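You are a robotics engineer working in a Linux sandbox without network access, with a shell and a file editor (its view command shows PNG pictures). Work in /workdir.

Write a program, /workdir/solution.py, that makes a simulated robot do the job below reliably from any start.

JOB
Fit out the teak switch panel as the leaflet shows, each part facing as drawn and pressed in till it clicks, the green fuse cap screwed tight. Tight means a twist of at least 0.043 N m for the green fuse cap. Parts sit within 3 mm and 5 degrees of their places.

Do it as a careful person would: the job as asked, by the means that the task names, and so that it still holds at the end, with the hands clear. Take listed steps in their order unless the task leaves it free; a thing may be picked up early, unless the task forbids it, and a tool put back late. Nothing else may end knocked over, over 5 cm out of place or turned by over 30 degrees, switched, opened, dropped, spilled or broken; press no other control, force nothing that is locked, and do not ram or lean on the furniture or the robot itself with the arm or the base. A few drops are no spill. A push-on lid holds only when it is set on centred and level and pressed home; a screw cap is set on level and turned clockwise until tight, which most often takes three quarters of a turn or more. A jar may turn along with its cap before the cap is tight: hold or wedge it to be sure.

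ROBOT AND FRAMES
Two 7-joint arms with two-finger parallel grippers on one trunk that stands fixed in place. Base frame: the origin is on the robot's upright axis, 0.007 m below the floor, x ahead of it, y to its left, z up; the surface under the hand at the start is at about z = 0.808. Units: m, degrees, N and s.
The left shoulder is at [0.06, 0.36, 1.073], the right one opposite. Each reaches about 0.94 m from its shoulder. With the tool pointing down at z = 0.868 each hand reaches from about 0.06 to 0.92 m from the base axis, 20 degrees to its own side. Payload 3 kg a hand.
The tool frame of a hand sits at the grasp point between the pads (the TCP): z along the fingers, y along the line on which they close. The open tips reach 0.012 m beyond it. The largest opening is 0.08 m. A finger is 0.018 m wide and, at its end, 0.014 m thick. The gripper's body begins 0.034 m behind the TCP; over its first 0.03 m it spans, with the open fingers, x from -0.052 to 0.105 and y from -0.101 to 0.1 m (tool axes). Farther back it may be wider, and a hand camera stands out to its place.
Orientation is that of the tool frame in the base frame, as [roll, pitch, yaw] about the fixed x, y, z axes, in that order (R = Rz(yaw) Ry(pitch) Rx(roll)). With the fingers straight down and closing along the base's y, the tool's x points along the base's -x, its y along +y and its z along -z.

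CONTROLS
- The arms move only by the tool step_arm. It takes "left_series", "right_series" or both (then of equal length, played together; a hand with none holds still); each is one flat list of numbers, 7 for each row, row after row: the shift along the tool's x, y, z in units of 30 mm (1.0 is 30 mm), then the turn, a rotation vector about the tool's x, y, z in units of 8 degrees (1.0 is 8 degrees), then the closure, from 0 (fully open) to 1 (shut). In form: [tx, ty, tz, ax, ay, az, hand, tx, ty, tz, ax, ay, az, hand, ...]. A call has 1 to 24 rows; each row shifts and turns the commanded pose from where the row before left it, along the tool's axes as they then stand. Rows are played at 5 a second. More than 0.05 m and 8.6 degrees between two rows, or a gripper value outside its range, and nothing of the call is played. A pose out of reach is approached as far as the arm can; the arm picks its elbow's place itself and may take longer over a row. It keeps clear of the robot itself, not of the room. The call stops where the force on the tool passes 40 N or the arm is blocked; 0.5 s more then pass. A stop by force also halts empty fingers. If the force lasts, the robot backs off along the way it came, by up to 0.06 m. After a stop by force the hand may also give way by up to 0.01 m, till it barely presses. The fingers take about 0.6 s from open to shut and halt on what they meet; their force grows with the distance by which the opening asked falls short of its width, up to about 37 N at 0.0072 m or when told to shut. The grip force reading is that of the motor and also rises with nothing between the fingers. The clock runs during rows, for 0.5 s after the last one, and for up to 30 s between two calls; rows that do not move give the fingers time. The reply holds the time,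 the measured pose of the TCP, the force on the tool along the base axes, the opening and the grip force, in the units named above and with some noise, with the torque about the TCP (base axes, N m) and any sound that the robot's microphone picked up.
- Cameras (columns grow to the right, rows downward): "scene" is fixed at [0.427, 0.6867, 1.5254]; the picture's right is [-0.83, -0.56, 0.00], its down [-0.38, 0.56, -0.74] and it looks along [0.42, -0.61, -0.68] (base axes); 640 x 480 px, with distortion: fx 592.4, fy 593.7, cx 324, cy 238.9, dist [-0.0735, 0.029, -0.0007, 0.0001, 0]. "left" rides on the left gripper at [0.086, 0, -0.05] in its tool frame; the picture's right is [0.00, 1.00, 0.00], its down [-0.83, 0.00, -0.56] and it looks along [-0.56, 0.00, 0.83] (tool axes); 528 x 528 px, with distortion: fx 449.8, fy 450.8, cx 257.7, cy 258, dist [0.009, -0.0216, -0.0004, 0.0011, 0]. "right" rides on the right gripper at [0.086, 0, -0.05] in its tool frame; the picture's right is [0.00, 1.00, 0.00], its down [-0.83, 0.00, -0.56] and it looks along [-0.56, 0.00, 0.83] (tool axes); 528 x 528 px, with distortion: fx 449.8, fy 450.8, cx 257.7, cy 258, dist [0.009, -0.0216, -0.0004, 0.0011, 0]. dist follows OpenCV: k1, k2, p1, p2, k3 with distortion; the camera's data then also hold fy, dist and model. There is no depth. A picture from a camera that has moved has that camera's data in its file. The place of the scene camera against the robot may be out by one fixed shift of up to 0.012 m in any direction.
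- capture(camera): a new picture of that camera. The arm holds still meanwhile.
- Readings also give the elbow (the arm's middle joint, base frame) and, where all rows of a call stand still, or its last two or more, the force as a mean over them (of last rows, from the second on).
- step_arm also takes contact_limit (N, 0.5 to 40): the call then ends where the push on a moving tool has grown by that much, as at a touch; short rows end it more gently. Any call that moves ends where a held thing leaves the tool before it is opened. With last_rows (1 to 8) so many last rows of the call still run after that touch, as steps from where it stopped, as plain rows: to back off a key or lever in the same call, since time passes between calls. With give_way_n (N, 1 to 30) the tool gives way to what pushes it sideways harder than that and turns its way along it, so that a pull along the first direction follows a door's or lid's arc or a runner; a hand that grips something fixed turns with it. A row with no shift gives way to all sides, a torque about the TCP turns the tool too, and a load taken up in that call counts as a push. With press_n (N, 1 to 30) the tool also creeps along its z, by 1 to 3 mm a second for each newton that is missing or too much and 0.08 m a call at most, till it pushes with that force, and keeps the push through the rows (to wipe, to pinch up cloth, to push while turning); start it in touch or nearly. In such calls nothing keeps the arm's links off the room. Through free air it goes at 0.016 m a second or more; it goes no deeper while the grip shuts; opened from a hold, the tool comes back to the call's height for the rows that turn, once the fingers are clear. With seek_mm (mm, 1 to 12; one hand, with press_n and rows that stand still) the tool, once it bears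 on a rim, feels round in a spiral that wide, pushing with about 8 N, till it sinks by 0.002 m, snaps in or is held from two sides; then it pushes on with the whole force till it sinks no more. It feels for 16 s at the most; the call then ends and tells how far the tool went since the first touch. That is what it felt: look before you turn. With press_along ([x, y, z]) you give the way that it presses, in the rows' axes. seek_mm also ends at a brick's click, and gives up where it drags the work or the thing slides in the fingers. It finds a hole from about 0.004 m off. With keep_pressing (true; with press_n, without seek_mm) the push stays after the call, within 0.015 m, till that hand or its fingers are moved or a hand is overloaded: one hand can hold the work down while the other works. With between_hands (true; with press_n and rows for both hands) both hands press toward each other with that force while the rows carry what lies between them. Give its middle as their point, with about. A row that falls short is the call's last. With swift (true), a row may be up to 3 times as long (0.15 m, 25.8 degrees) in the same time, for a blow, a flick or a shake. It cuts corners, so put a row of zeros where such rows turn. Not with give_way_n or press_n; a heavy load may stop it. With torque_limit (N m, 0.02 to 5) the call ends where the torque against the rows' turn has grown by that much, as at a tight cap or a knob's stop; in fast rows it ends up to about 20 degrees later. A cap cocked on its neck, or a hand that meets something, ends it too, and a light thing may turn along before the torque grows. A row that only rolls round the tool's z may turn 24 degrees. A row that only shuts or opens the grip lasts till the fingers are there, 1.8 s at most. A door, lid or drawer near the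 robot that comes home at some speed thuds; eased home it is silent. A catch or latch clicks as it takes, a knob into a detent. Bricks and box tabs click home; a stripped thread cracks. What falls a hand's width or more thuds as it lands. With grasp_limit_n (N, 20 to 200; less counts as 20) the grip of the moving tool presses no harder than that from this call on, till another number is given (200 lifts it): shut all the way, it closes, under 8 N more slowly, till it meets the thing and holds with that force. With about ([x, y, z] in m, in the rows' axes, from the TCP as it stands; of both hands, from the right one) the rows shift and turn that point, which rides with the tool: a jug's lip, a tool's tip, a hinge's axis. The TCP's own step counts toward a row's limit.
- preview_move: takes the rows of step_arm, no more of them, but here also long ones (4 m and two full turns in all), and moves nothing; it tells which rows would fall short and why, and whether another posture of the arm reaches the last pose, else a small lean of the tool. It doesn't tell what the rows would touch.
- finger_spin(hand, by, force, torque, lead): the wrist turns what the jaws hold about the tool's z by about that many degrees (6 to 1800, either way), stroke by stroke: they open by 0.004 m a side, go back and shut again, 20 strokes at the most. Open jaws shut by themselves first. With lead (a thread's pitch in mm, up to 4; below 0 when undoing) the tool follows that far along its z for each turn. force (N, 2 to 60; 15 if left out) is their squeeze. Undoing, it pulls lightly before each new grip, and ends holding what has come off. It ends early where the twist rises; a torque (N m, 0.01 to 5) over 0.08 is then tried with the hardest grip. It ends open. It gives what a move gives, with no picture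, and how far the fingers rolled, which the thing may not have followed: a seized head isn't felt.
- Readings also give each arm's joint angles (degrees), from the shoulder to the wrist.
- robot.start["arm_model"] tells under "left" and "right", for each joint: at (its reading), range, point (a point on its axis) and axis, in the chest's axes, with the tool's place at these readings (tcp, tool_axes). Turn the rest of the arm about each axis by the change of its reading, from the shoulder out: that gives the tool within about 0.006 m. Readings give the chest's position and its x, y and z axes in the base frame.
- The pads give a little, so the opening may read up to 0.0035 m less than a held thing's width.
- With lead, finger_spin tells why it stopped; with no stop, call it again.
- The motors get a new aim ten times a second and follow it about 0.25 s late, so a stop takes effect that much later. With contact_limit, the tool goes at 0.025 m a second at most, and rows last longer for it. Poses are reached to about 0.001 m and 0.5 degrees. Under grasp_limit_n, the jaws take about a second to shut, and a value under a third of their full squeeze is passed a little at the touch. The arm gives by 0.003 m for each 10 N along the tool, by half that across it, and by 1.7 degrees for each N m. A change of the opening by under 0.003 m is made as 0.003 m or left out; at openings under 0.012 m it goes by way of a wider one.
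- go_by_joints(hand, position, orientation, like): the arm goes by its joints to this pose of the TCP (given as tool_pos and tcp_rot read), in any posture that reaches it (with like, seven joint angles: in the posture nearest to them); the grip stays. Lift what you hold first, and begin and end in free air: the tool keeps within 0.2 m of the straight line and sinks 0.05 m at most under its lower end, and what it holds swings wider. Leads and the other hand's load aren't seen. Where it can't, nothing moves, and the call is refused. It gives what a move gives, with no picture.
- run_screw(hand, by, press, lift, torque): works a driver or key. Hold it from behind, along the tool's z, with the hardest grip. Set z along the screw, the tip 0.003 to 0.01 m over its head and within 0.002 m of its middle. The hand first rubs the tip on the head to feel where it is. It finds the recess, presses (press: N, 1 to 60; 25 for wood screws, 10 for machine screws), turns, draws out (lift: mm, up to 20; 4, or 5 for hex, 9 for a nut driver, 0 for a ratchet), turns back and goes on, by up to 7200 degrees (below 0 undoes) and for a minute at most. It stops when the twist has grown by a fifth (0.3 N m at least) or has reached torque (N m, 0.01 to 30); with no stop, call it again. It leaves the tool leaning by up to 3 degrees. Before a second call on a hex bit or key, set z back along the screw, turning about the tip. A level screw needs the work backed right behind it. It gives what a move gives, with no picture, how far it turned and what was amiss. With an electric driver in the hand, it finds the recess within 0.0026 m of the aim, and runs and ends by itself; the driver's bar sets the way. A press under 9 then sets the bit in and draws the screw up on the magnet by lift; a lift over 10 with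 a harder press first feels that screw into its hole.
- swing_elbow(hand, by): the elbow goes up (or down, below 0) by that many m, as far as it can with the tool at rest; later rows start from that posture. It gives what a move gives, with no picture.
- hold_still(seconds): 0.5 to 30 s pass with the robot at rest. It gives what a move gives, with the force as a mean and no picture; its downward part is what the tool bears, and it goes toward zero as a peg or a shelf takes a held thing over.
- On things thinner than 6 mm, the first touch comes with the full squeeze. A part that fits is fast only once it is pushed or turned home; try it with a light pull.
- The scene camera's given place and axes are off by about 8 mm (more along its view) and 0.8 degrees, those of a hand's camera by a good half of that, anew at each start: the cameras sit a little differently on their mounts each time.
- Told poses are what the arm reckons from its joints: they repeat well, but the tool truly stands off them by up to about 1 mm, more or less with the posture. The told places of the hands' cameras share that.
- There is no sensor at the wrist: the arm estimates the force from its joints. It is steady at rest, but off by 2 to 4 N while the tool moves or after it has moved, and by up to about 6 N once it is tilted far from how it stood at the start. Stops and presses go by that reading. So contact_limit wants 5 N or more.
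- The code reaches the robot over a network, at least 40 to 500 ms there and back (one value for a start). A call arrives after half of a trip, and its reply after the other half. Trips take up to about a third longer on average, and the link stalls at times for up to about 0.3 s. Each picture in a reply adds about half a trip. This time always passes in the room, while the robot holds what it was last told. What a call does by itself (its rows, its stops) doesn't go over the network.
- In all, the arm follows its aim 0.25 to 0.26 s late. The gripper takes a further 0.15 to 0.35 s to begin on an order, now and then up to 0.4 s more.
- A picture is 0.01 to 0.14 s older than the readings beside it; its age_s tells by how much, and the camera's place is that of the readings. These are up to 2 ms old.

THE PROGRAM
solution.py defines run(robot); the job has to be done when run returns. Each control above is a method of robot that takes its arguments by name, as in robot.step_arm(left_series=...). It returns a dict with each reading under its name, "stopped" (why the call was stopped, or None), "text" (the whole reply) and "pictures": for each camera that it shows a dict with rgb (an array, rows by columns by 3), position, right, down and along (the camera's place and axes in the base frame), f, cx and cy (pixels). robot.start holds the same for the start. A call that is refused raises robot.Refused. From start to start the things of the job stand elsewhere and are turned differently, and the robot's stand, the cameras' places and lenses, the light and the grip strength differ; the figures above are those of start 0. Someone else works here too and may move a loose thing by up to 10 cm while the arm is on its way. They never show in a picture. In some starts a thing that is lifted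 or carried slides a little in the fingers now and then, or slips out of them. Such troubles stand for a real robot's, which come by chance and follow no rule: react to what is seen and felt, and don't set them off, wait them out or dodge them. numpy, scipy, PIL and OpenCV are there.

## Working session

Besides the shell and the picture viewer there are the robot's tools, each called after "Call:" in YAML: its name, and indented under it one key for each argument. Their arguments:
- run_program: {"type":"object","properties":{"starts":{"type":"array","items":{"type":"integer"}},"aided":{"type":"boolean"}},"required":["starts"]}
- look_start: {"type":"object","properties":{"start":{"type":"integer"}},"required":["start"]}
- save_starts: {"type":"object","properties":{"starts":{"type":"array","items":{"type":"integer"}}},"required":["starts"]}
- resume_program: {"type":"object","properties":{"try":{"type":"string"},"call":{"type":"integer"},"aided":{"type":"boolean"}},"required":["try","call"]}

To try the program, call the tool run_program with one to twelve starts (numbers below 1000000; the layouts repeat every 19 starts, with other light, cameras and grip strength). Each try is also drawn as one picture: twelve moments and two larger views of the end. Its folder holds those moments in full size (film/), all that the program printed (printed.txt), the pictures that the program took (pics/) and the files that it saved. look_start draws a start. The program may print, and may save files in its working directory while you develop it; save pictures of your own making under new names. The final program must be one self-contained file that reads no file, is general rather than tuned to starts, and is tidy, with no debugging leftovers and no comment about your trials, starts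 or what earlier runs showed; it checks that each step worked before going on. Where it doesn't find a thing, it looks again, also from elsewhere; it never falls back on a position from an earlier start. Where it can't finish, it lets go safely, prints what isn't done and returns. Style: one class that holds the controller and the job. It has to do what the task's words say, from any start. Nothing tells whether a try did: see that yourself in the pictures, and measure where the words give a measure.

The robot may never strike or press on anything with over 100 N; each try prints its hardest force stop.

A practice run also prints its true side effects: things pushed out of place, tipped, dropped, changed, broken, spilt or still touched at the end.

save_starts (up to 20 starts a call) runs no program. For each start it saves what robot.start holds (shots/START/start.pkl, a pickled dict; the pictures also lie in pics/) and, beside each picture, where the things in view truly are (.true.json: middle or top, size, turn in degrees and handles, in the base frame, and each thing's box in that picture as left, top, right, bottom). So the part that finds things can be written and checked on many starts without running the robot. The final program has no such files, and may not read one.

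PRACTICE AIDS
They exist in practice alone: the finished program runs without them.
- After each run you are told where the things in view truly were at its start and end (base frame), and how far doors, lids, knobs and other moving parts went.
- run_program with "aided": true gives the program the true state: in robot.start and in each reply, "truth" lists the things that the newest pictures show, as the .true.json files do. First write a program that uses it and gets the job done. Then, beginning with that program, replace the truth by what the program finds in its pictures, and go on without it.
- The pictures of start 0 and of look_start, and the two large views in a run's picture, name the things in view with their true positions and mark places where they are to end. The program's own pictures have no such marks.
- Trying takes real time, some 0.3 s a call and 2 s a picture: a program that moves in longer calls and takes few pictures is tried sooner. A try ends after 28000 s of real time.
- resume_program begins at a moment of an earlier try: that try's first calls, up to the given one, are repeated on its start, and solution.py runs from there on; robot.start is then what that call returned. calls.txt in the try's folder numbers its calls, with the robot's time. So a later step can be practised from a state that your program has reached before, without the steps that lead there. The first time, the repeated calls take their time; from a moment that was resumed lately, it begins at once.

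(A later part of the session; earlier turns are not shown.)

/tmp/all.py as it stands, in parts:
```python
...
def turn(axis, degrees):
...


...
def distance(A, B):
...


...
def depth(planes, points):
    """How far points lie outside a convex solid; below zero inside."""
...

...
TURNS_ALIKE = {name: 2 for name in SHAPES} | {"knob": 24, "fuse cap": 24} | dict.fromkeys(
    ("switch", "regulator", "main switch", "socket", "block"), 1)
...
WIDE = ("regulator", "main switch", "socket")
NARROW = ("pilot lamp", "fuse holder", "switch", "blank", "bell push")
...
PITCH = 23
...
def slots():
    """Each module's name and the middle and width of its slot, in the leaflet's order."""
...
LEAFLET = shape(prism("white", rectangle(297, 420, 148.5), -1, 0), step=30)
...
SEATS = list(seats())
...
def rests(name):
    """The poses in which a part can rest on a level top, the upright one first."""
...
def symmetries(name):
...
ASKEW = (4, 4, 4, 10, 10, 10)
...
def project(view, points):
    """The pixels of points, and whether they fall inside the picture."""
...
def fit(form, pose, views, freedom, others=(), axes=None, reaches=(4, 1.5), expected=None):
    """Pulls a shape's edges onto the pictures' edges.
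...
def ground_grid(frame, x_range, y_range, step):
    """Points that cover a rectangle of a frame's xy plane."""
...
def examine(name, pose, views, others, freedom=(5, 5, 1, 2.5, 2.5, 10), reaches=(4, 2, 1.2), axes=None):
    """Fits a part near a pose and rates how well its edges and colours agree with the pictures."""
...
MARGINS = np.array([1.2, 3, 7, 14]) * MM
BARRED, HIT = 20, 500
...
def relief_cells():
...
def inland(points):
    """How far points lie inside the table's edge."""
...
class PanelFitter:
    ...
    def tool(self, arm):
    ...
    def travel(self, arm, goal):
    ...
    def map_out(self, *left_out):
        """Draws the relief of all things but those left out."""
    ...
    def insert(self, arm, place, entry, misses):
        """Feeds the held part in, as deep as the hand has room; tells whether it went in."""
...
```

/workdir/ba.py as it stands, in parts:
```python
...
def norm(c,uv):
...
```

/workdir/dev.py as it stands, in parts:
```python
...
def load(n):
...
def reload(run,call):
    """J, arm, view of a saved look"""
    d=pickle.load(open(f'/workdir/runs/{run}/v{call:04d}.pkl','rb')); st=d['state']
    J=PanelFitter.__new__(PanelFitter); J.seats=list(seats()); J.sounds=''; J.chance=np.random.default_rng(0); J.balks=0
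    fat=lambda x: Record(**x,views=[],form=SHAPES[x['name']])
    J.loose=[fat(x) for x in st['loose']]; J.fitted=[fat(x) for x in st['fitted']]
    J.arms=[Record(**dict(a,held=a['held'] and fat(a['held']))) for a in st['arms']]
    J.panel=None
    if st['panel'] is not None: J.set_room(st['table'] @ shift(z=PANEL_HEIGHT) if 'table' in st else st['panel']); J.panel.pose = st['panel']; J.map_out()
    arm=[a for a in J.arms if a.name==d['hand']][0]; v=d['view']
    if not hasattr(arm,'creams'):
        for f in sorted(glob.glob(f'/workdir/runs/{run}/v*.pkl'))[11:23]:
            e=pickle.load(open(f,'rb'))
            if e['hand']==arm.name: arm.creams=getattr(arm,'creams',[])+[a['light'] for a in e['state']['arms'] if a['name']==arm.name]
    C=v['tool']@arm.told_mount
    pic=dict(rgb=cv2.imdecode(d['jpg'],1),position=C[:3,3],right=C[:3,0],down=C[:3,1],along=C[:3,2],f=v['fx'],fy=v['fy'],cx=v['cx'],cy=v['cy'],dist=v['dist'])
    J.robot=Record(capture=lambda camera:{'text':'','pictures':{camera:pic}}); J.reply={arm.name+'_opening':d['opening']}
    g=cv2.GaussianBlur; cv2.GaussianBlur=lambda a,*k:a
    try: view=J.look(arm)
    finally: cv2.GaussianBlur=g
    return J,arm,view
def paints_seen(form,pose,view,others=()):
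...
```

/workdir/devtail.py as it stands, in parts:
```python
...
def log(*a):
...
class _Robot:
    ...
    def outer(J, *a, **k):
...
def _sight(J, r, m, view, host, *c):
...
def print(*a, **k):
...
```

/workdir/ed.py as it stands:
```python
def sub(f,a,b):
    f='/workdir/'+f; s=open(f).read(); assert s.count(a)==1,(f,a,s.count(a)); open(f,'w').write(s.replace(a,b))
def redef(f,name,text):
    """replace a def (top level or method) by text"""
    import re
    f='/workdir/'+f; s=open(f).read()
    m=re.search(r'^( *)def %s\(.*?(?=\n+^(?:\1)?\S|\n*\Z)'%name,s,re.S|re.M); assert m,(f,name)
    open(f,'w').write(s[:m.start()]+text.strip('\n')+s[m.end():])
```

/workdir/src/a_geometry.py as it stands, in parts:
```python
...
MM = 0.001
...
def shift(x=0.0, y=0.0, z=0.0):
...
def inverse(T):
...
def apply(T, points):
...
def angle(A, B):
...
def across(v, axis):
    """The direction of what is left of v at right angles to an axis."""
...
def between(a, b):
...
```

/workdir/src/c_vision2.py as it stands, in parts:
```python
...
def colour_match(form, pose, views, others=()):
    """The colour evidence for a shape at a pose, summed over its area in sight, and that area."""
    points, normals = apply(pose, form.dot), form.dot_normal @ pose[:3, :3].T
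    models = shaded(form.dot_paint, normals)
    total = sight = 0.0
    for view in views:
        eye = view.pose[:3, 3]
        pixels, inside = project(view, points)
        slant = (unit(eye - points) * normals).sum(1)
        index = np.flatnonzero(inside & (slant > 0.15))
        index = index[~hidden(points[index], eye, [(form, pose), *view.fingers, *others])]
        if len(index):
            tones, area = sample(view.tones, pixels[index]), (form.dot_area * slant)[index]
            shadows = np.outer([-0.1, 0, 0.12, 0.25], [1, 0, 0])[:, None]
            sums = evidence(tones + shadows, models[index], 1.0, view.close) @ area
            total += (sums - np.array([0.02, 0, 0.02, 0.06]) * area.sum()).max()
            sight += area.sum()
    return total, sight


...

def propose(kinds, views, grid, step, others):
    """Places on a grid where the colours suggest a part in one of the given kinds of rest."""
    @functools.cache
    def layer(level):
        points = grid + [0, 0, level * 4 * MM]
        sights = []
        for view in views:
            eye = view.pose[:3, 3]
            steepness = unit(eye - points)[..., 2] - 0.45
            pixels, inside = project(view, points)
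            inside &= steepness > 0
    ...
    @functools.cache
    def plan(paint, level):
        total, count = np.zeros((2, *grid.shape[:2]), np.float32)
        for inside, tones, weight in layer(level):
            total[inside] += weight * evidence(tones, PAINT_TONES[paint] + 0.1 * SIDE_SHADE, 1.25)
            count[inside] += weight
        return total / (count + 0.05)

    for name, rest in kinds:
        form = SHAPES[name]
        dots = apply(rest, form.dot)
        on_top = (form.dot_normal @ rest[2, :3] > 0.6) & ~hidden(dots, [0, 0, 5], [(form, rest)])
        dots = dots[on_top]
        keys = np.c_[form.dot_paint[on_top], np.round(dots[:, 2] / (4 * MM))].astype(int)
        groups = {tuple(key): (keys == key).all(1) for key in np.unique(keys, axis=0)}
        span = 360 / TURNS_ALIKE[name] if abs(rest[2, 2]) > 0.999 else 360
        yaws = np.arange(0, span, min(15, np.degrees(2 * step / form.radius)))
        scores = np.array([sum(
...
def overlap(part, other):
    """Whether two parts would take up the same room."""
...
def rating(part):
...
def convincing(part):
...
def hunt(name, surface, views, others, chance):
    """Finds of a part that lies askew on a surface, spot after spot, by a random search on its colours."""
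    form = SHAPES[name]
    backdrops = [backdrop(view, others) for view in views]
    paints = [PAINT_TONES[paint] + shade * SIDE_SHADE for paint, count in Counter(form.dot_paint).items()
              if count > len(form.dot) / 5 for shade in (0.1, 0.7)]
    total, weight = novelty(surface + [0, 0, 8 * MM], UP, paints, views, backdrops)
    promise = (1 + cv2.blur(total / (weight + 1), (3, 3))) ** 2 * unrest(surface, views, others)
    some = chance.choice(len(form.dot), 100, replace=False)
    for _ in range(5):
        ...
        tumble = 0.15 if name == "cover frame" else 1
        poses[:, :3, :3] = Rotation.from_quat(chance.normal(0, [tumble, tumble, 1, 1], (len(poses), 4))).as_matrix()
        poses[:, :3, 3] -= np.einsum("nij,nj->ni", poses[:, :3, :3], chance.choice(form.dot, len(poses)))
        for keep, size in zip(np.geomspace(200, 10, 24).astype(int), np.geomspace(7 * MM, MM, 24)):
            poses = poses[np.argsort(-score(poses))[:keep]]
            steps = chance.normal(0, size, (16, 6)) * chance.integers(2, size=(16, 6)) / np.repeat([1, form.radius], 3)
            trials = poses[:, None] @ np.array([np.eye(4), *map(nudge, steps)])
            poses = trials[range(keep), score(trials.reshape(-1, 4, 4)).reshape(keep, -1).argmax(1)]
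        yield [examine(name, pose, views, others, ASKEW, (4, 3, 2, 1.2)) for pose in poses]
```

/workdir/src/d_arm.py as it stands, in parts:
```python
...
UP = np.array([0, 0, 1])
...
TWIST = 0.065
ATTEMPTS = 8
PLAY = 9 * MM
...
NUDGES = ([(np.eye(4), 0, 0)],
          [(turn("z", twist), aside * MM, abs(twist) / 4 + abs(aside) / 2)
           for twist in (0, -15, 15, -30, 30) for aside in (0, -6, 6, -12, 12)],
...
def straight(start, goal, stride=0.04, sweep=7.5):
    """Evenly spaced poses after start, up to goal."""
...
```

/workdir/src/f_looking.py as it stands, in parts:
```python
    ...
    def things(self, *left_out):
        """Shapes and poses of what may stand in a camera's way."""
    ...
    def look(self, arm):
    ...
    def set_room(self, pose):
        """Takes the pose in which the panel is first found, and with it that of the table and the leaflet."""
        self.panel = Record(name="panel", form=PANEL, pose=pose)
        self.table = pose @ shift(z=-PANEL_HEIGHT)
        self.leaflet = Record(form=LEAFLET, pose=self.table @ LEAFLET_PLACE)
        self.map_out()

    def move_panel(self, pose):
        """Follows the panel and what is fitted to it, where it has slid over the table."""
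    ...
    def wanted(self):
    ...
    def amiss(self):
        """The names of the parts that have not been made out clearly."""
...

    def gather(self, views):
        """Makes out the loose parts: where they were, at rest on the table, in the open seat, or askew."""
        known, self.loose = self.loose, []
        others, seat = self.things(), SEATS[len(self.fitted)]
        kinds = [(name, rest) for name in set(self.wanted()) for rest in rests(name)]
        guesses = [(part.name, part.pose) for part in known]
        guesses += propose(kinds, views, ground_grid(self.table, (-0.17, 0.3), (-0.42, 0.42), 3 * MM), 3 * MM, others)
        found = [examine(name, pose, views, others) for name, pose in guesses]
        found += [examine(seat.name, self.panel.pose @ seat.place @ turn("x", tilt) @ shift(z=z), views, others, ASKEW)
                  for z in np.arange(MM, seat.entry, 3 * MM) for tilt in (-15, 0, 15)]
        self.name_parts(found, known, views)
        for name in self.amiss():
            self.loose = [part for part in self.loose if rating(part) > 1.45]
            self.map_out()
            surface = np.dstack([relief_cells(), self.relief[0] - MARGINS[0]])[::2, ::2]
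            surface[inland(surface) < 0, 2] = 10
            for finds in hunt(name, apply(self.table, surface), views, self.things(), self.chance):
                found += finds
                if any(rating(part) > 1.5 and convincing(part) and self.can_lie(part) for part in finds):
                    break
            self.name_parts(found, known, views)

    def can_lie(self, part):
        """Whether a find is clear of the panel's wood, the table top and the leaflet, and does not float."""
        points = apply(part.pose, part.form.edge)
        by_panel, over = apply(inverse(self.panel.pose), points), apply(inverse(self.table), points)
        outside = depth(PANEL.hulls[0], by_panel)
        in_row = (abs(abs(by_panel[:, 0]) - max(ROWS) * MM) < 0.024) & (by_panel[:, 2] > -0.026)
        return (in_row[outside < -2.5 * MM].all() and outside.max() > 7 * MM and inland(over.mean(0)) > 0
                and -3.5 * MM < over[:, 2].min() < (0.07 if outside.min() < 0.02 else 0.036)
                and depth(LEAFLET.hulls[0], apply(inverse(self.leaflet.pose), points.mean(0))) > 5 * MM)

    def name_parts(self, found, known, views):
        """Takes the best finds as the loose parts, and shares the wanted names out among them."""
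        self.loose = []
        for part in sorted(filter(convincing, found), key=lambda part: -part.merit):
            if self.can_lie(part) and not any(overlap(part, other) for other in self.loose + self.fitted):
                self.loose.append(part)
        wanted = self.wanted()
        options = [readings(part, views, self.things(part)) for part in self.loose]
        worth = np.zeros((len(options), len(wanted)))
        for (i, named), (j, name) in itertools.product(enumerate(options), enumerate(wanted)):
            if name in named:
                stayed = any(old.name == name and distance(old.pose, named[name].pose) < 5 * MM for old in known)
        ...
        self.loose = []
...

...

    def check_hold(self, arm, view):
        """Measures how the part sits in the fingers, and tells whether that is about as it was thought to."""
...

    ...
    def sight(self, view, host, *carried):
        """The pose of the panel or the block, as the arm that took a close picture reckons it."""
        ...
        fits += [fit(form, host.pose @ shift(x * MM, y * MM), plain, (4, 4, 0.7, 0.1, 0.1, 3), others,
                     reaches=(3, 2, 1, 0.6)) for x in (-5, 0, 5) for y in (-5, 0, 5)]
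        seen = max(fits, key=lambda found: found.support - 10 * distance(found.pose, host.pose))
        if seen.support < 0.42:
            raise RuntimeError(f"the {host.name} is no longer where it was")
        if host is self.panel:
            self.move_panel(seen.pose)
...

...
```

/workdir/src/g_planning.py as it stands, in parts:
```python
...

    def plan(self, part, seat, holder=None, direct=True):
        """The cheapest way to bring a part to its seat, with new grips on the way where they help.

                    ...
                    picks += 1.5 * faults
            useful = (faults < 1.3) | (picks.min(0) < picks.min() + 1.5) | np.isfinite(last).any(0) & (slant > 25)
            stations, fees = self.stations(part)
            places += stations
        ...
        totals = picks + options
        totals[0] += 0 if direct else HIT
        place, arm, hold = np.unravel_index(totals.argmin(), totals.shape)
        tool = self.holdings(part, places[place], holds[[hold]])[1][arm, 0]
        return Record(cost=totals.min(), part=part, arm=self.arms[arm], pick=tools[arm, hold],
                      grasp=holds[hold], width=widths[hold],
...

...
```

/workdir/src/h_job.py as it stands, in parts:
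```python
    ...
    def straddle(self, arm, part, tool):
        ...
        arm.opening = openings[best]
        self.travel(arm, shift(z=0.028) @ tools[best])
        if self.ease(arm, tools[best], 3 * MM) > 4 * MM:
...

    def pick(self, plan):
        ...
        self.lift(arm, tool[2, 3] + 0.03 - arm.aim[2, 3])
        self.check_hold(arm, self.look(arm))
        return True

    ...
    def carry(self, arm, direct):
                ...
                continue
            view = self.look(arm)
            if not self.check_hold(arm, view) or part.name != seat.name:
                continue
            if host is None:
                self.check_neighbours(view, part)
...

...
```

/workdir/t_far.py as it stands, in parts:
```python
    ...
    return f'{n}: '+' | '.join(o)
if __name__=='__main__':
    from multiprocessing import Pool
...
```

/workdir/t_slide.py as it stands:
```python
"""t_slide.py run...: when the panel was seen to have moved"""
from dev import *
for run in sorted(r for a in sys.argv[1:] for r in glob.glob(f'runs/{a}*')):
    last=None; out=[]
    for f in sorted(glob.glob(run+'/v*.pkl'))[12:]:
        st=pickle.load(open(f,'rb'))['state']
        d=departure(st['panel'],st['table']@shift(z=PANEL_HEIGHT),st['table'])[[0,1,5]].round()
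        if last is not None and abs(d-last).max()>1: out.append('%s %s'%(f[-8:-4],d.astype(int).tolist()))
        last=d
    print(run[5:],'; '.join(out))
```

```bash
cd /workdir && python - <<'E'
import re,glob
for f in sorted(glob.glob('runs/02[4-9]*/log.txt')+glob.glob('runs/030*/log.txt')):
    L=open(f).read().split('\n')
    for i,l in enumerate(L):
        m=re.search(r'pick #(\d+) \w+ ([a-z ]+) \[.*?\] cost (\S+) w (\d+)/(\d+) (\S+)',l)
        if m and int(m[5])-int(m[4])>10 and not (m[2]=='socket guard' and int(m[5])-int(m[4])==20) and not (m[4]=='38' and m[5]=='54'):
            out=[]
            for k in L[i+1:i+30]:
                if 'pick #' in k or 'press #' in k: break
                if re.match(r' *(hold|SLID)',k): out.append(re.sub(r' +',' ',re.sub(r'#\d+ \[.*?\] ',lambda m:'' if 'hold' in k else m[0],k.strip())))
                if 'MISS' in k or '!!' in k: out.append(k.strip()[:30])
            if out: print(f[5:16],m[1],m[2],m[4],m[5],m[6],'|',' | '.join(out[:3]))
E
```

```text
024_start13 118 fuse holder 45 66 24v | hold sup 0.71 op 44.6 | hold sup 0.56 op 44.6 | MISS
024_start14 1044 fuse cap 18 35 25v | SLID #1054 [-1.8 0.3 6.8 -0.5 -0.1 -0.2] sup 0.64 op 16.7 ERR [ 7. 7.6 -6.8] tilt -22 | hold sup 0.62 op 16.7 ERR [ 1.2 -1. -12.2] tilt -149 | !! screw #1083 the fuse cap di
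024_start15 527 fuse holder 33 45 32v | SLID #537 [-0.7 -0.3 -8.3 0.6 1.7 -0.4] sup 0.30 op 32.5 ERR [-3. 1.1 3.5] tilt -1 | !! carry #537 the fuse holder  | !! fill #537 the fuse holder c
024_start16 541 switch 45 60 55v | hold sup 0.31 op 45.1 ERR [ 0.6 -2.6 0.5] tilt 0 | hold sup 0.37 op 45.1 ERR [-2.1 0. -0.9] tilt -13 | MISS
024_start16 677 switch 45 66 29v | hold sup 0.65 op 44.5 | hold sup 0.58 op 44.5
024_start18 388 regulator 45 64 50 | SLID #399 [ 3.6 0.2 4.5 -0.9 -0.5 0.8] sup 0.76 op 44.8 | hold sup 0.70 op 44.8
024_start18 474 blank 45 61 25v | hold sup 0.68 op 45.2 | hold sup 0.63 op 45.2 ERR [ 2.2 2. -0.2] tilt -12
027_start0/ 830 socket guard 21 48 36v | hold sup 0.39 op 23.8 | hold sup 0.38 op 23.8
027_start10 709 socket guard 11 43 39 | hold sup 0.67 op 11.1 | hold sup 0.65 op 11.1
027_start14 950 fuse cap 23 44 5 | hold sup 0.62 op 22.9 | hold sup 0.61 op 22.9
027_start8/ 747 knob 26 47 54v | hold sup 0.87 op 24.8 | hold sup 0.71 op 24.8
027_start9/ 1011 fuse cap 18 32 11v | SLID #1023 [-3.4 0.2 0.8 -0.2 0.1 1.8] sup 0.50 op 16.6 ERR [ 2.2 -2.2 -0.5] tilt 0 | hold sup 0.66 op 16.3 ERR [ 2.8 0.1 -0.9] tilt 1
028_start0/ 830 socket guard 21 48 36v | hold sup 0.39 op 23.6 | hold sup 0.38 op 23.6
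029_start20 788 socket guard 21 53 20 | SLID #798 [ 9.2 -0. 1.8 0.4 0.8 -0.4] sup 0.57 op 21.1 | hold sup 0.56 op 21.1 | MISS
029_start21 572 blank 45 65 32v | SLID #581 [-2.7 -0. 0.4 0.3 -1.7 -0.2] sup 0.54 op 44.6 ERR [ 4. -0.2 1.2] tilt 1 | hold sup 0.29 op 44.6 ERR [-3.3 -1.9 -0.9] tilt -21 | !! put_down #588 something lie
029_start21 1164 fuse cap 18 33 16v | hold sup 0.51 op 16.6 ERR [ 2.7 1.9 -0.3] tilt 5 | hold sup 0.72 op 16.4 ERR [ 2.8 1. -0.2] tilt 1
029_start22 81 pilot lamp 45 61 30v | hold sup 0.58 op 45.0 ERR [ 1.1 2.1 -0.9] tilt -0 | hold sup 0.66 op 45.0 ERR [-2.7 -1.3 -1.7] tilt -12 | MISS
029_start22 814 switch 45 64 54v | !! check_hold #825 the switch 
029_start23 136 fuse holder 45 62 23v | SLID #149 [ 2. -1.1 -1.4 1.7 -0.1 -1. ] sup 0.52 op 45.1 ERR [-3.5 -2.7 0.7] tilt -0 | hold sup 0.52 op 45.1 ERR [0. 4.2 2.5] tilt -14 | !! put_down #157 something lie
029_start23 692 switch 45 64 33 | SLID #702 [ 2.4 0.3 1.3 8.9 2.9 -12.4] sup 0.64 op 45.1 | hold sup 0.62 op 45.1
029_start24 1018 fuse cap 18 36 1 | SLID #1030 [ 0.3 0.8 15.5 173.5 43.9 -3.9] sup 0.25 op 21.5 | hold sup 0.64 op 21.5
029_start25 137 fuse holder 33 63 41 | hold sup 0.68 op 32.5 | hold sup 0.71 op 32.5
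029_start25 863 fuse cap 18 32 19 | hold sup 0.65 op 16.6 | hold sup 0.74 op 16.8
029_start26 990 fuse cap 18 32 55v | hold sup 0.79 op 16.8 ERR [ 2.4 -0.1 0.8] tilt -1 | hold sup 0.56 op 16.8 ERR [2.2 0.6 0.6] tilt -0
030_start19 1229 socket guard 21 48 36v | hold sup 0.41 op 22.6 | !! carry #1242 test drop
030_start29 159 pilot lamp 45 61 26v | hold sup 0.55 op 45.1 ERR [-0.6 2.7 0.7] tilt 2 | hold sup 0.52 op 45.1 ERR [-2.9 1.1 -0.6] tilt -13 | MISS
030_start30 924 switch 45 61 55v | SLID #936 [-3.9 -0.9 2.5 -1.3 0.6 1.1] sup 0.34 op 45.2 ERR [ 2.9 -4.9 2.2] tilt -1 | !! carry #941 test drop
030_start31 1357 switch 45 66 26 | SLID #1369 [-6.8 0.4 13.1 0.1 -0.3 -0.1] sup 0.64 op 43.8 | !! carry #1372 the switch has 
```

```bash
cd /workdir
python - <<'E'
from ed import *
sub('src/d_arm.py','aside * MM, abs(twist) / 4 + abs(aside) / 2)','aside * MM, 2 * abs(twist) ** 0.5 + abs(aside) / 2)')
sub('src/h_job.py','self.travel(arm, shift(z=0.028) @ tools[best])','self.travel(arm, shift(*0.028 * across(UP, tool[:3, 1])) @ tools[best])')
sub('src/h_job.py','''        self.check_hold(arm, self.look(arm))
        return True''','''        view = self.look(arm)
        self.check_square(view, part)
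        self.check_hold(arm, view)
        return True''')
sub('src/f_looking.py','''    def check_hold(self, arm, view):''','''    def check_square(self, view, part):
        """Measures how far a part that was pinched askew has come square to the pads."""
        square = view.tool @ inverse(part.grasp)
        unmoved = min(view.tool @ inverse(part.picked) @ part.pose @ symmetries(part.name),
                      key=lambda pose: angle(pose, square))
        if angle(unmoved, square) > 10:
            seen = max((examine(part.name, shift(*y * MM * view.tool[:3, 1]) @ pose, [view], (),
                                (1.5, 2, 1.5, 1, 1, 1), (2, 1.5, 0.7), view.tool)
                        for pose in [square, *straight(square, unmoved, sweep=4)] for y in (-3, 0, 3)), key=rating)
            part.grasp = inverse(seen.pose) @ view.tool

    def check_hold(self, arm, view):''')
E
grep -n "def across" -A4 src/a_geometry.py
cat > t_square.py <<'E'
from dev import *
import re
def err(p,truth):
    T=[t for t in truth or [] if p.name.split()[-1] in t['name']]
    if not T: return ''
    c = apply(p.pose, p.form.middle); t = min(T, key=lambda t: np.linalg.norm(c - t['centre']))
    return ((c - t['centre']) / MM).round(1).tolist(), round(between(p.pose[:3, 2], UP) - t.get('tilt', 0))
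def go(a):
    run,c=a.split(':'); run=run.replace('_','_start')
    C=[k for k in (int(f[-8:-4]) for f in sorted(glob.glob(f'runs/{run}/v*.pkl'))) if k>int(c)][:4]
    H=[k for k in C if reload(run,k)[1].held][:2]
    J,arm,v=reload(run,H[0]); p=arm.held; g=p.grasp; J.check_square(v,p); s='%s %s turned %.0f'%(a,p.name,angle(g,p.grasp))
    try:
        J.check_hold(arm,v); s+=' -> %.0f sup %.2f %s'%(angle(g,p.grasp),p.support,err(p,pickle.load(open(f'runs/{run}/v{H[0]:04d}.pkl','rb'))['truth']))
        if len(H)>1:
            J,arm,v=reload(run,H[1]); arm.held=p; J.check_hold(arm,v); s+=' | sup %.2f %s'%(p.support,err(p,pickle.load(open(f'runs/{run}/v{H[1]:04d}.pkl','rb'))['truth']))
    except RuntimeError as e: s+=str(e)
    return s
if __name__=='__main__':
    from multiprocessing import Pool
    cv2.setNumThreads(1); print('\n'.join(Pool(2).map(go,sys.argv[1:],1)))
E
python t_square.py 024_14:1044 024_15:527 024_16:541 024_18:388 024_18:474 027_0:830 027_10:709 027_14:950 027_8:747 027_9:1011 029_20:788 029_21:572 029_21:1164 029_22:81 029_22:814 029_23:136 029_23:692 029_24:1018 029_25:137 029_25:863 029_26:990 030_29:159 030_30:924 030_31:1357
```

```text
83:def across(v, axis):
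84-    """The direction of what is left of v at right angles to an axis."""
85-    return unit(v - (v * axis).sum(-1, keepdims=True) * axis)
86-
87-
024_14:1044 fuse cap turned 18 -> 18 sup 0.64 ([3.5, 6.5, -2.6], -8) | sup 0.53 ([-1.4, -2.2, -7.5], -131)
024_15:527 fuse holder turned 15 -> 15 sup 0.25 ([1.2, -1.4, -2.5], -12)
024_16:541 switch turned 14 -> 14 sup 0.63 ([0.4, -0.3, 0.4], 0) | sup 0.65 ([0.1, -0.1, -0.3], 0)
024_18:388 regulator turned 1 -> 2 sup 0.76 ([0.2, 0.3, -0.7], 2) | sup 0.70 ([-0.3, 0.7, -1.0], -1)
024_18:474 blank turned 11 -> 11 sup 0.88 ([-0.8, -0.1, -0.4], -1) | sup 0.72 ([-0.1, 0.6, -0.1], -1)
027_0:830 socket guard turned 27 -> 27 sup 0.49  | sup 0.49 
027_10:709 socket guard turned 0 -> 2 sup 0.66  | sup 0.67 
027_14:950 fuse cap turned 0 -> 0 sup 0.60 ([-0.2, -0.8, -0.6], 2) | sup 0.60 ([-0.0, -0.5, 0.2], 1)
027_8:747 knob turned 0 -> 1 sup 0.86  | sup 0.69 
027_9:1011 fuse cap turned 4 -> 4 sup 0.42 ([0.9, -0.5, 0.2], 0) | sup 0.53 ([0.8, -0.0, 0.0], 1)
029_20:788 socket guard turned 0 -> 0 sup 0.57  | sup 0.55 
029_21:572 blank turned 19 -> 19 sup 0.59 ([0.5, 1.1, 1.0], 0) | sup 0.55 ([-0.1, -0.2, -1.5], -1)
029_21:1164 fuse cap turned 1 -> 1 sup 0.55 ([3.4, 2.3, -0.7], 4) | sup 0.72 ([1.8, 1.0, 0.0], -1)
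029_22:81 pilot lamp turned 14 -> 14 sup 0.76 ([-1.2, -0.1, -1.1], -1) | sup 0.82 ([0.4, -0.6, -1.3], 1)
029_22:814 switch turned 20 -> 20 sup 0.50 ([0.3, -0.2, -1.0], -3)
029_23:136 fuse holder turned 15 -> 15 sup 0.71 ([-0.2, 0.6, -0.7], -2) | sup 0.62 ([0.6, -0.1, -0.1], 0)
029_23:692 switch turned 15 -> 16 sup 0.51 ([-0.7, -2.8, -3.6], -4) | sup 0.50 ([0.7, -3.0, 2.2], 2)
029_24:1018 fuse cap turned 30 -> 30 sup 0.62 ([0.2, -0.3, -1.5], 0) | sup 0.66 ([0.9, 0.4, -1.5], 0)
029_25:137 fuse holder turned 2 -> 2 sup 0.67 ([0.2, 0.1, -0.5], 0) | sup 0.72 ([0.2, 0.1, 0.2], 0)
029_25:863 fuse cap turned 1 -> 1 sup 0.64 ([-0.3, 0.6, -1.2], 1) | sup 0.73 ([0.5, 0.0, -1.4], 0)
029_26:990 fuse cap turned 0 -> 0 sup 0.81 ([2.0, -0.0, 0.7], -1) | sup 0.56 ([1.9, 0.4, 0.4], 0)
030_29:159 pilot lamp turned 14 -> 14 sup 0.69 ([0.1, -0.3, 0.9], 2) | sup 0.72 ([0.3, 0.9, -0.2], 1)
030_30:924 switch turned 15 -> 15 sup 0.62 ([0.5, -0.0, 1.1], 0)
030_31:1357 switch turned 0 -> 0 sup 0.64 ([-0.1, -0.3, -1.2], 0)
```

```bash
cd /workdir && python - <<'E'
from ed import *
sub('src/g_planning.py','''            useful = (faults < 1.3) | (picks.min(0) < picks.min() + 1.5) | np.isfinite(last).any(0) & (slant > 25)
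''','''            useful = (faults < 1.3) | (picks.min(0) < picks.min() + slack) | np.isfinite(last).any(0) & (slant > 25)
''')
sub('src/g_planning.py','def plan(self, part, seat, holder=None, direct=True):','def plan(self, part, seat, holder=None, direct=True, slack=1.5):')
sub('src/g_planning.py','''        totals[0] += 0 if direct else HIT
''','''        totals[0] += 0 if direct else HIT
        if totals.min() >= HIT and slack < HIT and not holder:
            return self.plan(part, seat, holder, direct, HIT)
''')
sub('src/f_looking.py','''for x in (-5, 0, 5) for y in (-5, 0, 5)]
        seen = max(fits, key=lambda found: found.support - 10 * distance(found.pose, host.pose))
        if seen.support < 0.42:''','''for x in (-5, 0, 5) for y in (-5, 0, 5)]
        seen = max(fits, key=lambda found: found.support - 10 * distance(found.pose, host.pose))
        a_slot_off = [fit(form, seen.pose @ shift(y=y * MM), plain, (1.5, 1.5, 1, 0.1, 0.1, 1), others,
                          reaches=(2, 1, 0.6)).support for y in (-PITCH, PITCH)]
        if seen.support < max(0.42, max(a_slot_off) - 0.03):''')
E
cat > t_sight.py <<'E'
"""support of sights against one slot off"""
from dev import *
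import dev,re
def go(a):
    run,c=a; J,arm,v=reload(run,c); F=[]; f0=dev.fit
    def f(*a,**k): F.append(f0(*a,**k)); return F[-1]
    carried=[]
    try:
        if arm.held: J.check_hold(arm,v); carried=[arm.held]
    except RuntimeError: pass
    dev.fit=f
    try: J.sight(v,J.panel,*carried); ok=1
    except RuntimeError: ok=0
    dev.fit=f0
    return run[:3]+run[9:],c,len(J.fitted),bool(arm.held),ok,round(max(x.support for x in F[:10]),2).item(),round(max(x.support for x in F[10:]),2).item()
if __name__=='__main__':
    from multiprocessing import Pool
    A=[(f.split('/')[1],int(f[-14:-10])) for a in sys.argv[1:] for f in sorted(glob.glob(f'runs/{a}*/o*_sight.jpg'))]+[('029_start22',979)]
    cv2.setNumThreads(1); R=Pool(2).map(go,A,1); print(len(R),R[-1])
    print(*sorted(R,key=lambda r:r[5])[:14],sep='\n'); print(); print(*sorted(R,key=lambda r:r[5]-r[6])[:12],sep='\n')
E
time python t_sight.py 029 030_start29
```

```text
336 ('02922', 979, 13, True, 0, 0.38, 0.38)
('02922', 979, 13, True, 0, 0.38, 0.38)
('03029', 890, 5, False, 0, 0.42, 0.57)
('02922', 1100, 13, True, 1, 0.44, 0.43)
('02925', 909, 17, False, 1, 0.44, 0.39)
('02920', 731, 13, True, 1, 0.45, 0.39)
('02922', 1113, 13, False, 1, 0.45, 0.39)
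('02925', 616, 10, False, 1, 0.45, 0.35)
('02926', 848, 13, True, 1, 0.45, 0.4)
('02925', 647, 11, True, 1, 0.46, 0.34)
('03029', 869, 5, True, 0, 0.46, 0.61)
('02922', 956, 12, False, 1, 0.47, 0.35)
('02922', 1278, 17, False, 1, 0.47, 0.4)
('02923', 804, 13, True, 1, 0.47, 0.41)
('02925', 580, 9, False, 1, 0.47, 0.35)

('03029', 875, 5, True, 0, 0.47, 0.63)
('03029', 869, 5, True, 0, 0.46, 0.61)
('03029', 890, 5, False, 0, 0.42, 0.57)
('03029', 1367, 5, True, 0, 0.48, 0.6)
('03029', 1373, 5, True, 0, 0.48, 0.59)
('02922', 609, 6, True, 0, 0.53, 0.6)
('02920', 366, 5, True, 1, 0.52, 0.54)
('02922', 622, 6, False, 1, 0.51, 0.53)
('02936', 432, 7, True, 1, 0.68, 0.7)
('02923', 492, 6, True, 1, 0.65, 0.65)
('02925', 471, 7, False, 1, 0.52, 0.52)
('02936', 394, 6, True, 1, 0.62, 0.62)
real	3m25.301s
user	6m45.082s
sys	0m0.756s
```

```bash
cd /workdir && python - <<'E'
from ed import *
sub('src/f_looking.py','''        if seen.support < max(0.42, max(a_slot_off) - 0.03):''','''        moved = distance(seen.pose, host.pose) > 2 * MM
        if seen.support < max(0.42 if moved else 0.35, max(a_slot_off) - 0.09):''')
sub('src/f_looking.py','''            self.map_out()
            surface = np.dstack(''','''            self.map_out()
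            found += [examine(name, pose, views, others, ASKEW, (4, 3, 2, 1.2)) for pose in self.wedgings(name)]
            surface = np.dstack(''')
sub('src/f_looking.py','''    def can_lie(self, part):''','''    def wedgings(self, name):
        """Poses in which a module can be stuck in any of the open slots."""
        family = NARROW if name in NARROW else WIDE
        for seat in SEATS[len(self.fitted):]:
            if name in family and seat.name in family:
                for pitch, yaw in itertools.product(range(-45, 46, 15), range(0, 360 // TURNS_ALIKE[name], 180)):
                    yield (self.panel.pose @ seat.place @ shift(pitch / 8 * MM, 0, 13 * MM)
                           @ turn("y", pitch) @ turn("z", yaw))

    def can_lie(self, part):''')
E
python t_hunt.py 030_29:841:24 030_29:841:-1 030_30:178:24 030_30:278:24
cat > /tmp/q.py <<'E'
import sys; sys.path.insert(0,'/workdir')
from dev import *
run='030_start29'
C=[k for k in (int(f[-8:-4]) for f in sorted(glob.glob(f'/workdir/runs/{run}/v*.pkl'))) if k<=841][-24:]
J=reload(run,844)[0]; V=[reload(run,k)[2] for k in C]
f=examine('switch',J.panel.pose@SEATS[5].place@shift(-4*MM,0,12*MM)@turn('y',-31),V,J.things(),ASKEW)
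for v in V[12:]:
    if project(v,f.pose[None,:3,3])[1][0]: print('view',(v.pose[:3,3]-f.pose[:3,3]).round(2)); paints_seen(f.form,f.pose,v,J.things())
E
python /tmp/q.py | grep "view\|white" | head -30
```

```text
030_29:841:24 {'switch': 1} 72s switch [ 52. -27.  58.] up0.9 r1.24
030_29:841:-1 {'switch': 1} 49s switch [ 53. -27.  57.] up0.9 r1.37
030_30:178:24 {'fuse holder': 1, 'socket': 1} 124s pilot lamp [   6. -261.   44.] up0.1 r1.72; fuse holder [ -50. -166.   22.] up1.0 r1.40
030_30:278:24 {'pilot lamp': 1, 'fuse holder': 1} 109s main switch [  16. -193.   22.] up1.0 r1.49; socket [   7. -263.   22.] up1.0 r1.86; fuse holder [ -50. -166.   22.] up1.0 r1.44
view [-0.13  0.25  0.21]
    white [-1.  0.  2.] 19 [ 0.51 -0.04  0.04] [ 0.12 -0.03  0.03] -0.32
    white [ 0.  2. -0.] 31 [-0.03 -0.03  0.01] [-0.39  0.03 -0.06] 0.45
view [-0.2   0.15  0.25]
    white [-1.  0.  2.] 52 [ 0.63 -0.04  0.04] [ 0.12 -0.03  0.03] -0.65
    white [ 0.  2. -0.] 41 [ 0.16 -0.01 -0.04] [-0.39  0.03 -0.06] 0.23
view [0.02 0.24 0.21]
    white [-1.  0.  2.] 52 [ 0.33 -0.04  0.04] [ 0.12 -0.03  0.03] 0.62
    white [ 0.  2. -0.] 39 [-0.11 -0.   -0.  ] [-0.39  0.03 -0.06] 0.76
    white [ 2. -0.  1.] 23 [ 0.1  -0.01 -0.  ] [-0.08 -0.01 -0.  ] 0.73
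view [-0.23  0.11  0.16]
    white [-2.  0. -1.] 18 [-1.41  0.17 -0.25] [-0.39  0.03 -0.06] -0.46
    white [-1.  0.  2.] 52 [ 0.59 -0.04  0.04] [ 0.12 -0.03  0.03] -0.57
    white [ 0.  2. -0.] 42 [ 0.14 -0.01 -0.04] [-0.39  0.03 -0.06] 0.3
view [-0.17 -0.18  0.21]
    white [-1.  0.  2.] 39 [ 0.39 -0.05  0.01] [ 0.12 -0.03  0.03] 0.27
    white [-0. -2.  0.] 24 [-0.09 -0.02 -0.07] [-0.38  0.03 -0.05] 0.72
view [-0.21 -0.07  0.25]
    white [-1.  0.  2.] 52 [ 0.5  -0.04  0.04] [ 0.12 -0.03  0.03] -0.22
    white [-0. -2.  0.] 43 [ 0.16 -0.02 -0.02] [-0.38  0.03 -0.05] 0.2
view [-0.01 -0.19  0.2 ]
    white [-1.  0.  2.] 52 [ 0.37 -0.05  0.  ] [ 0.12 -0.03  0.03] 0.37
    white [-0. -2.  0.] 43 [ 0.04 -0.02 -0.04] [-0.38  0.03 -0.05] 0.51
    white [ 2. -0.  1.] 23 [-0.04 -0.01 -0.05] [-0.08 -0.01 -0.  ] 0.8
view [-0.22 -0.06  0.17]
    white [-2.  0. -1.] 18 [-1.47  0.12 -0.3 ] [-0.39  0.03 -0.06] -0.84
    white [-1.  0.  2.] 52 [ 0.28 -0.02 -0.06] [ 0.12 -0.03  0.03] 0.44
    white [-0. -2.  0.] 43 [-0.09 -0.01 -0.09] [-0.38  0.03 -0.05] 0.77
```

```bash
cd /workdir && python - <<'E'
from ed import *
sub('src/c_vision2.py','np.outer([-0.1, 0, 0.12, 0.25], [1, 0, 0])','np.outer([-0.3, -0.1, 0, 0.12, 0.25], [1, 0, 0])')
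sub('src/c_vision2.py','np.array([0.02, 0, 0.02, 0.06])','np.array([0.25, 0.02, 0, 0.02, 0.06])')
redef('src/f_looking.py','gather','''
    def gather(self, views):
        """Makes out the loose parts: where they were, at rest on the table, in the open seat, or astray."""
        known, self.loose = self.loose, []
        others, seat = self.things(), SEATS[len(self.fitted)]
        guesses = [(part.name, part.pose) for part in known]
        guesses += propose(set(self.wanted()), views, self.table, (-0.17, 0.3), (-0.42, 0.42), others)
        found = [examine(name, pose, views, others) for name, pose in guesses]
        found += [examine(seat.name, self.panel.pose @ seat.place @ turn("x", tilt) @ shift(z=z), views, others, ASKEW)
                  for z in np.arange(MM, seat.entry, 3 * MM) for tilt in (-15, 0, 15)]
        self.name_parts(found, known, views)
        for name in self.amiss():
            self.loose = [part for part in self.loose if rating(part) > 1.45]
            for poses in self.strays(name, views):
                finds = [examine(name, pose, views, self.things(), ASKEW, (4, 3, 2, 1.2)) for pose in poses]
                found += finds
                if any(rating(part) > 1.5 and convincing(part) and self.can_lie(part) for part in finds):
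                    break
            self.name_parts(found, known, views)
''')
redef('src/f_looking.py','wedgings','''
    def strays(self, name, views):
        """Sets of poses to try for a part that has fallen: lying on the panel, wedged in a slot, or anyhow."""
        yield [pose for level in (0, 12 * MM) for _, pose in
               propose([name], views, self.panel.pose @ shift(z=level), (-0.12, 0.12), (-0.15, 0.15), self.things())]
        yield [self.panel.pose @ seat.place @ shift(pitch / 8 * MM, 0, 13 * MM) @ turn("y", pitch) @ turn("z", yaw)
               for seat in SEATS[len(self.fitted):] for family in (NARROW, WIDE) if {name, seat.name} <= set(family)
               for pitch in range(-45, 46, 15) for yaw in range(0, 360 // TURNS_ALIKE[name], 180)]
        self.map_out()
        surface = np.dstack([relief_cells(), self.relief[0] - MARGINS[0]])[::2, ::2]
        surface[inland(surface) < 0, 2] = 10
        yield from hunt(name, apply(self.table, surface), views, self.things(), self.chance)
''')
sub('src/c_vision2.py','''def propose(kinds, views, grid, step, others):
    """Places on a grid where the colours suggest a part in one of the given kinds of rest."""
''','''def propose(names, views, top, xs, ys, others, step=3 * MM):
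    """Names and poses of parts that the colours suggest to be at rest on a stretch of a level top."""
    grid = ground_grid(top, xs, ys, step)

''')
sub('src/c_vision2.py','    for name, rest in kinds:\n','    for name, rest in [(name, rest) for name in names for rest in rests(name)]:\n')
sub('src/c_vision2.py','        yield [examine(name, pose, views, others, ASKEW, (4, 3, 2, 1.2)) for pose in poses]\n','        yield poses\n')
sub('src/c_vision2.py','"""Finds of a part that lies askew','"""Poses for a part that lies askew')
sub('src/f_looking.py','''and depth(LEAFLET.hulls[0], apply(inverse(self.leaflet.pose), points.mean(0))) > 5 * MM)''','''and depth(LEAFLET.hulls[0], apply(inverse(self.leaflet.pose), points.mean(0))) > 5 * MM
                and not any(overlap(part, other) for other in self.loose + self.fitted))''')
sub('src/f_looking.py','''            if self.can_lie(part) and not any(overlap(part, other) for other in self.loose + self.fitted):''','''            if self.can_lie(part):''')
sub('src/f_looking.py',"the panel's wood, the table top and the leaflet, and does not float","the panel's wood, the table, the leaflet and other parts, and does not float")
E
python t_hunt.py 030_29:841:-1 030_30:278:-1 030_19:756 030_19:1060 030_19:1191 030_19:1546 030_27:295 030_27:1101 030_27:1502 030_27:1568 030_28:586 030_29:274 030_30:324 030_30:578 030_30:1047 030_30:1580 030_31:676
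```

```text
030_29:841:-1 {'switch': 1} 47s switch [ 53. -27.  57.] up0.9 r1.43
030_30:278:-1 {} 33s socket [   7. -263.   22.] up1.0 r2.05; pilot lamp [40. 13. 57.] up0.1 r1.78
030_19:756 {} 15s blank [-45.  36.  61.] up1.0 r2.08
030_19:1060 {} 11s switch [  49. -208.   14.] up-0.3 r1.91
030_19:1191 {} 9s bell push [-38. -80.  57.] up0.9 r1.59
030_19:1546 {} 8s socket guard [ 31. -54.  74.] up-0.4 r1.81
030_27:295 {} 29s switch [-72. -49.  57.] up0.1 r1.96
030_27:1101 {} 10s bell push [  2. -77.  56.] up0.1 r1.70
030_27:1502 {'fuse cap': 1} 19s fuse cap [51. 64. 68.] up-0.1 r1.36
030_27:1568 {} 8s fuse cap [39. 59. 65.] up0.0 r1.76
030_28:586 {} 30s switch [-0. 30. 63.] up0.1 r1.75
030_29:274 {} 27s pilot lamp [67. 78. 60.] up1.0 r1.64; fuse cap [ -94. -359.    9.] up0.0 r1.68
030_30:324 {} 31s pilot lamp [40. 14. 57.] up0.1 r1.82
030_30:578 {} 24s switch [42. 39. 64.] up0.9 r1.63
030_30:1047 {'switch': 1} 46s switch [   7. -117.   67.] up1.0 r1.45
030_30:1580 {} 7s cover frame [-41.  -0.  47.] up1.0 r2.00
030_31:676 {} 20s blank [-45.   3.  57.] up0.1 r2.11
```

```bash
cd /workdir && sed -i 's/^ATTEMPTS = 8/ATTEMPTS = 12/' src/d_arm.py && python build.py x_drop.py
```

```text
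(no output)
```

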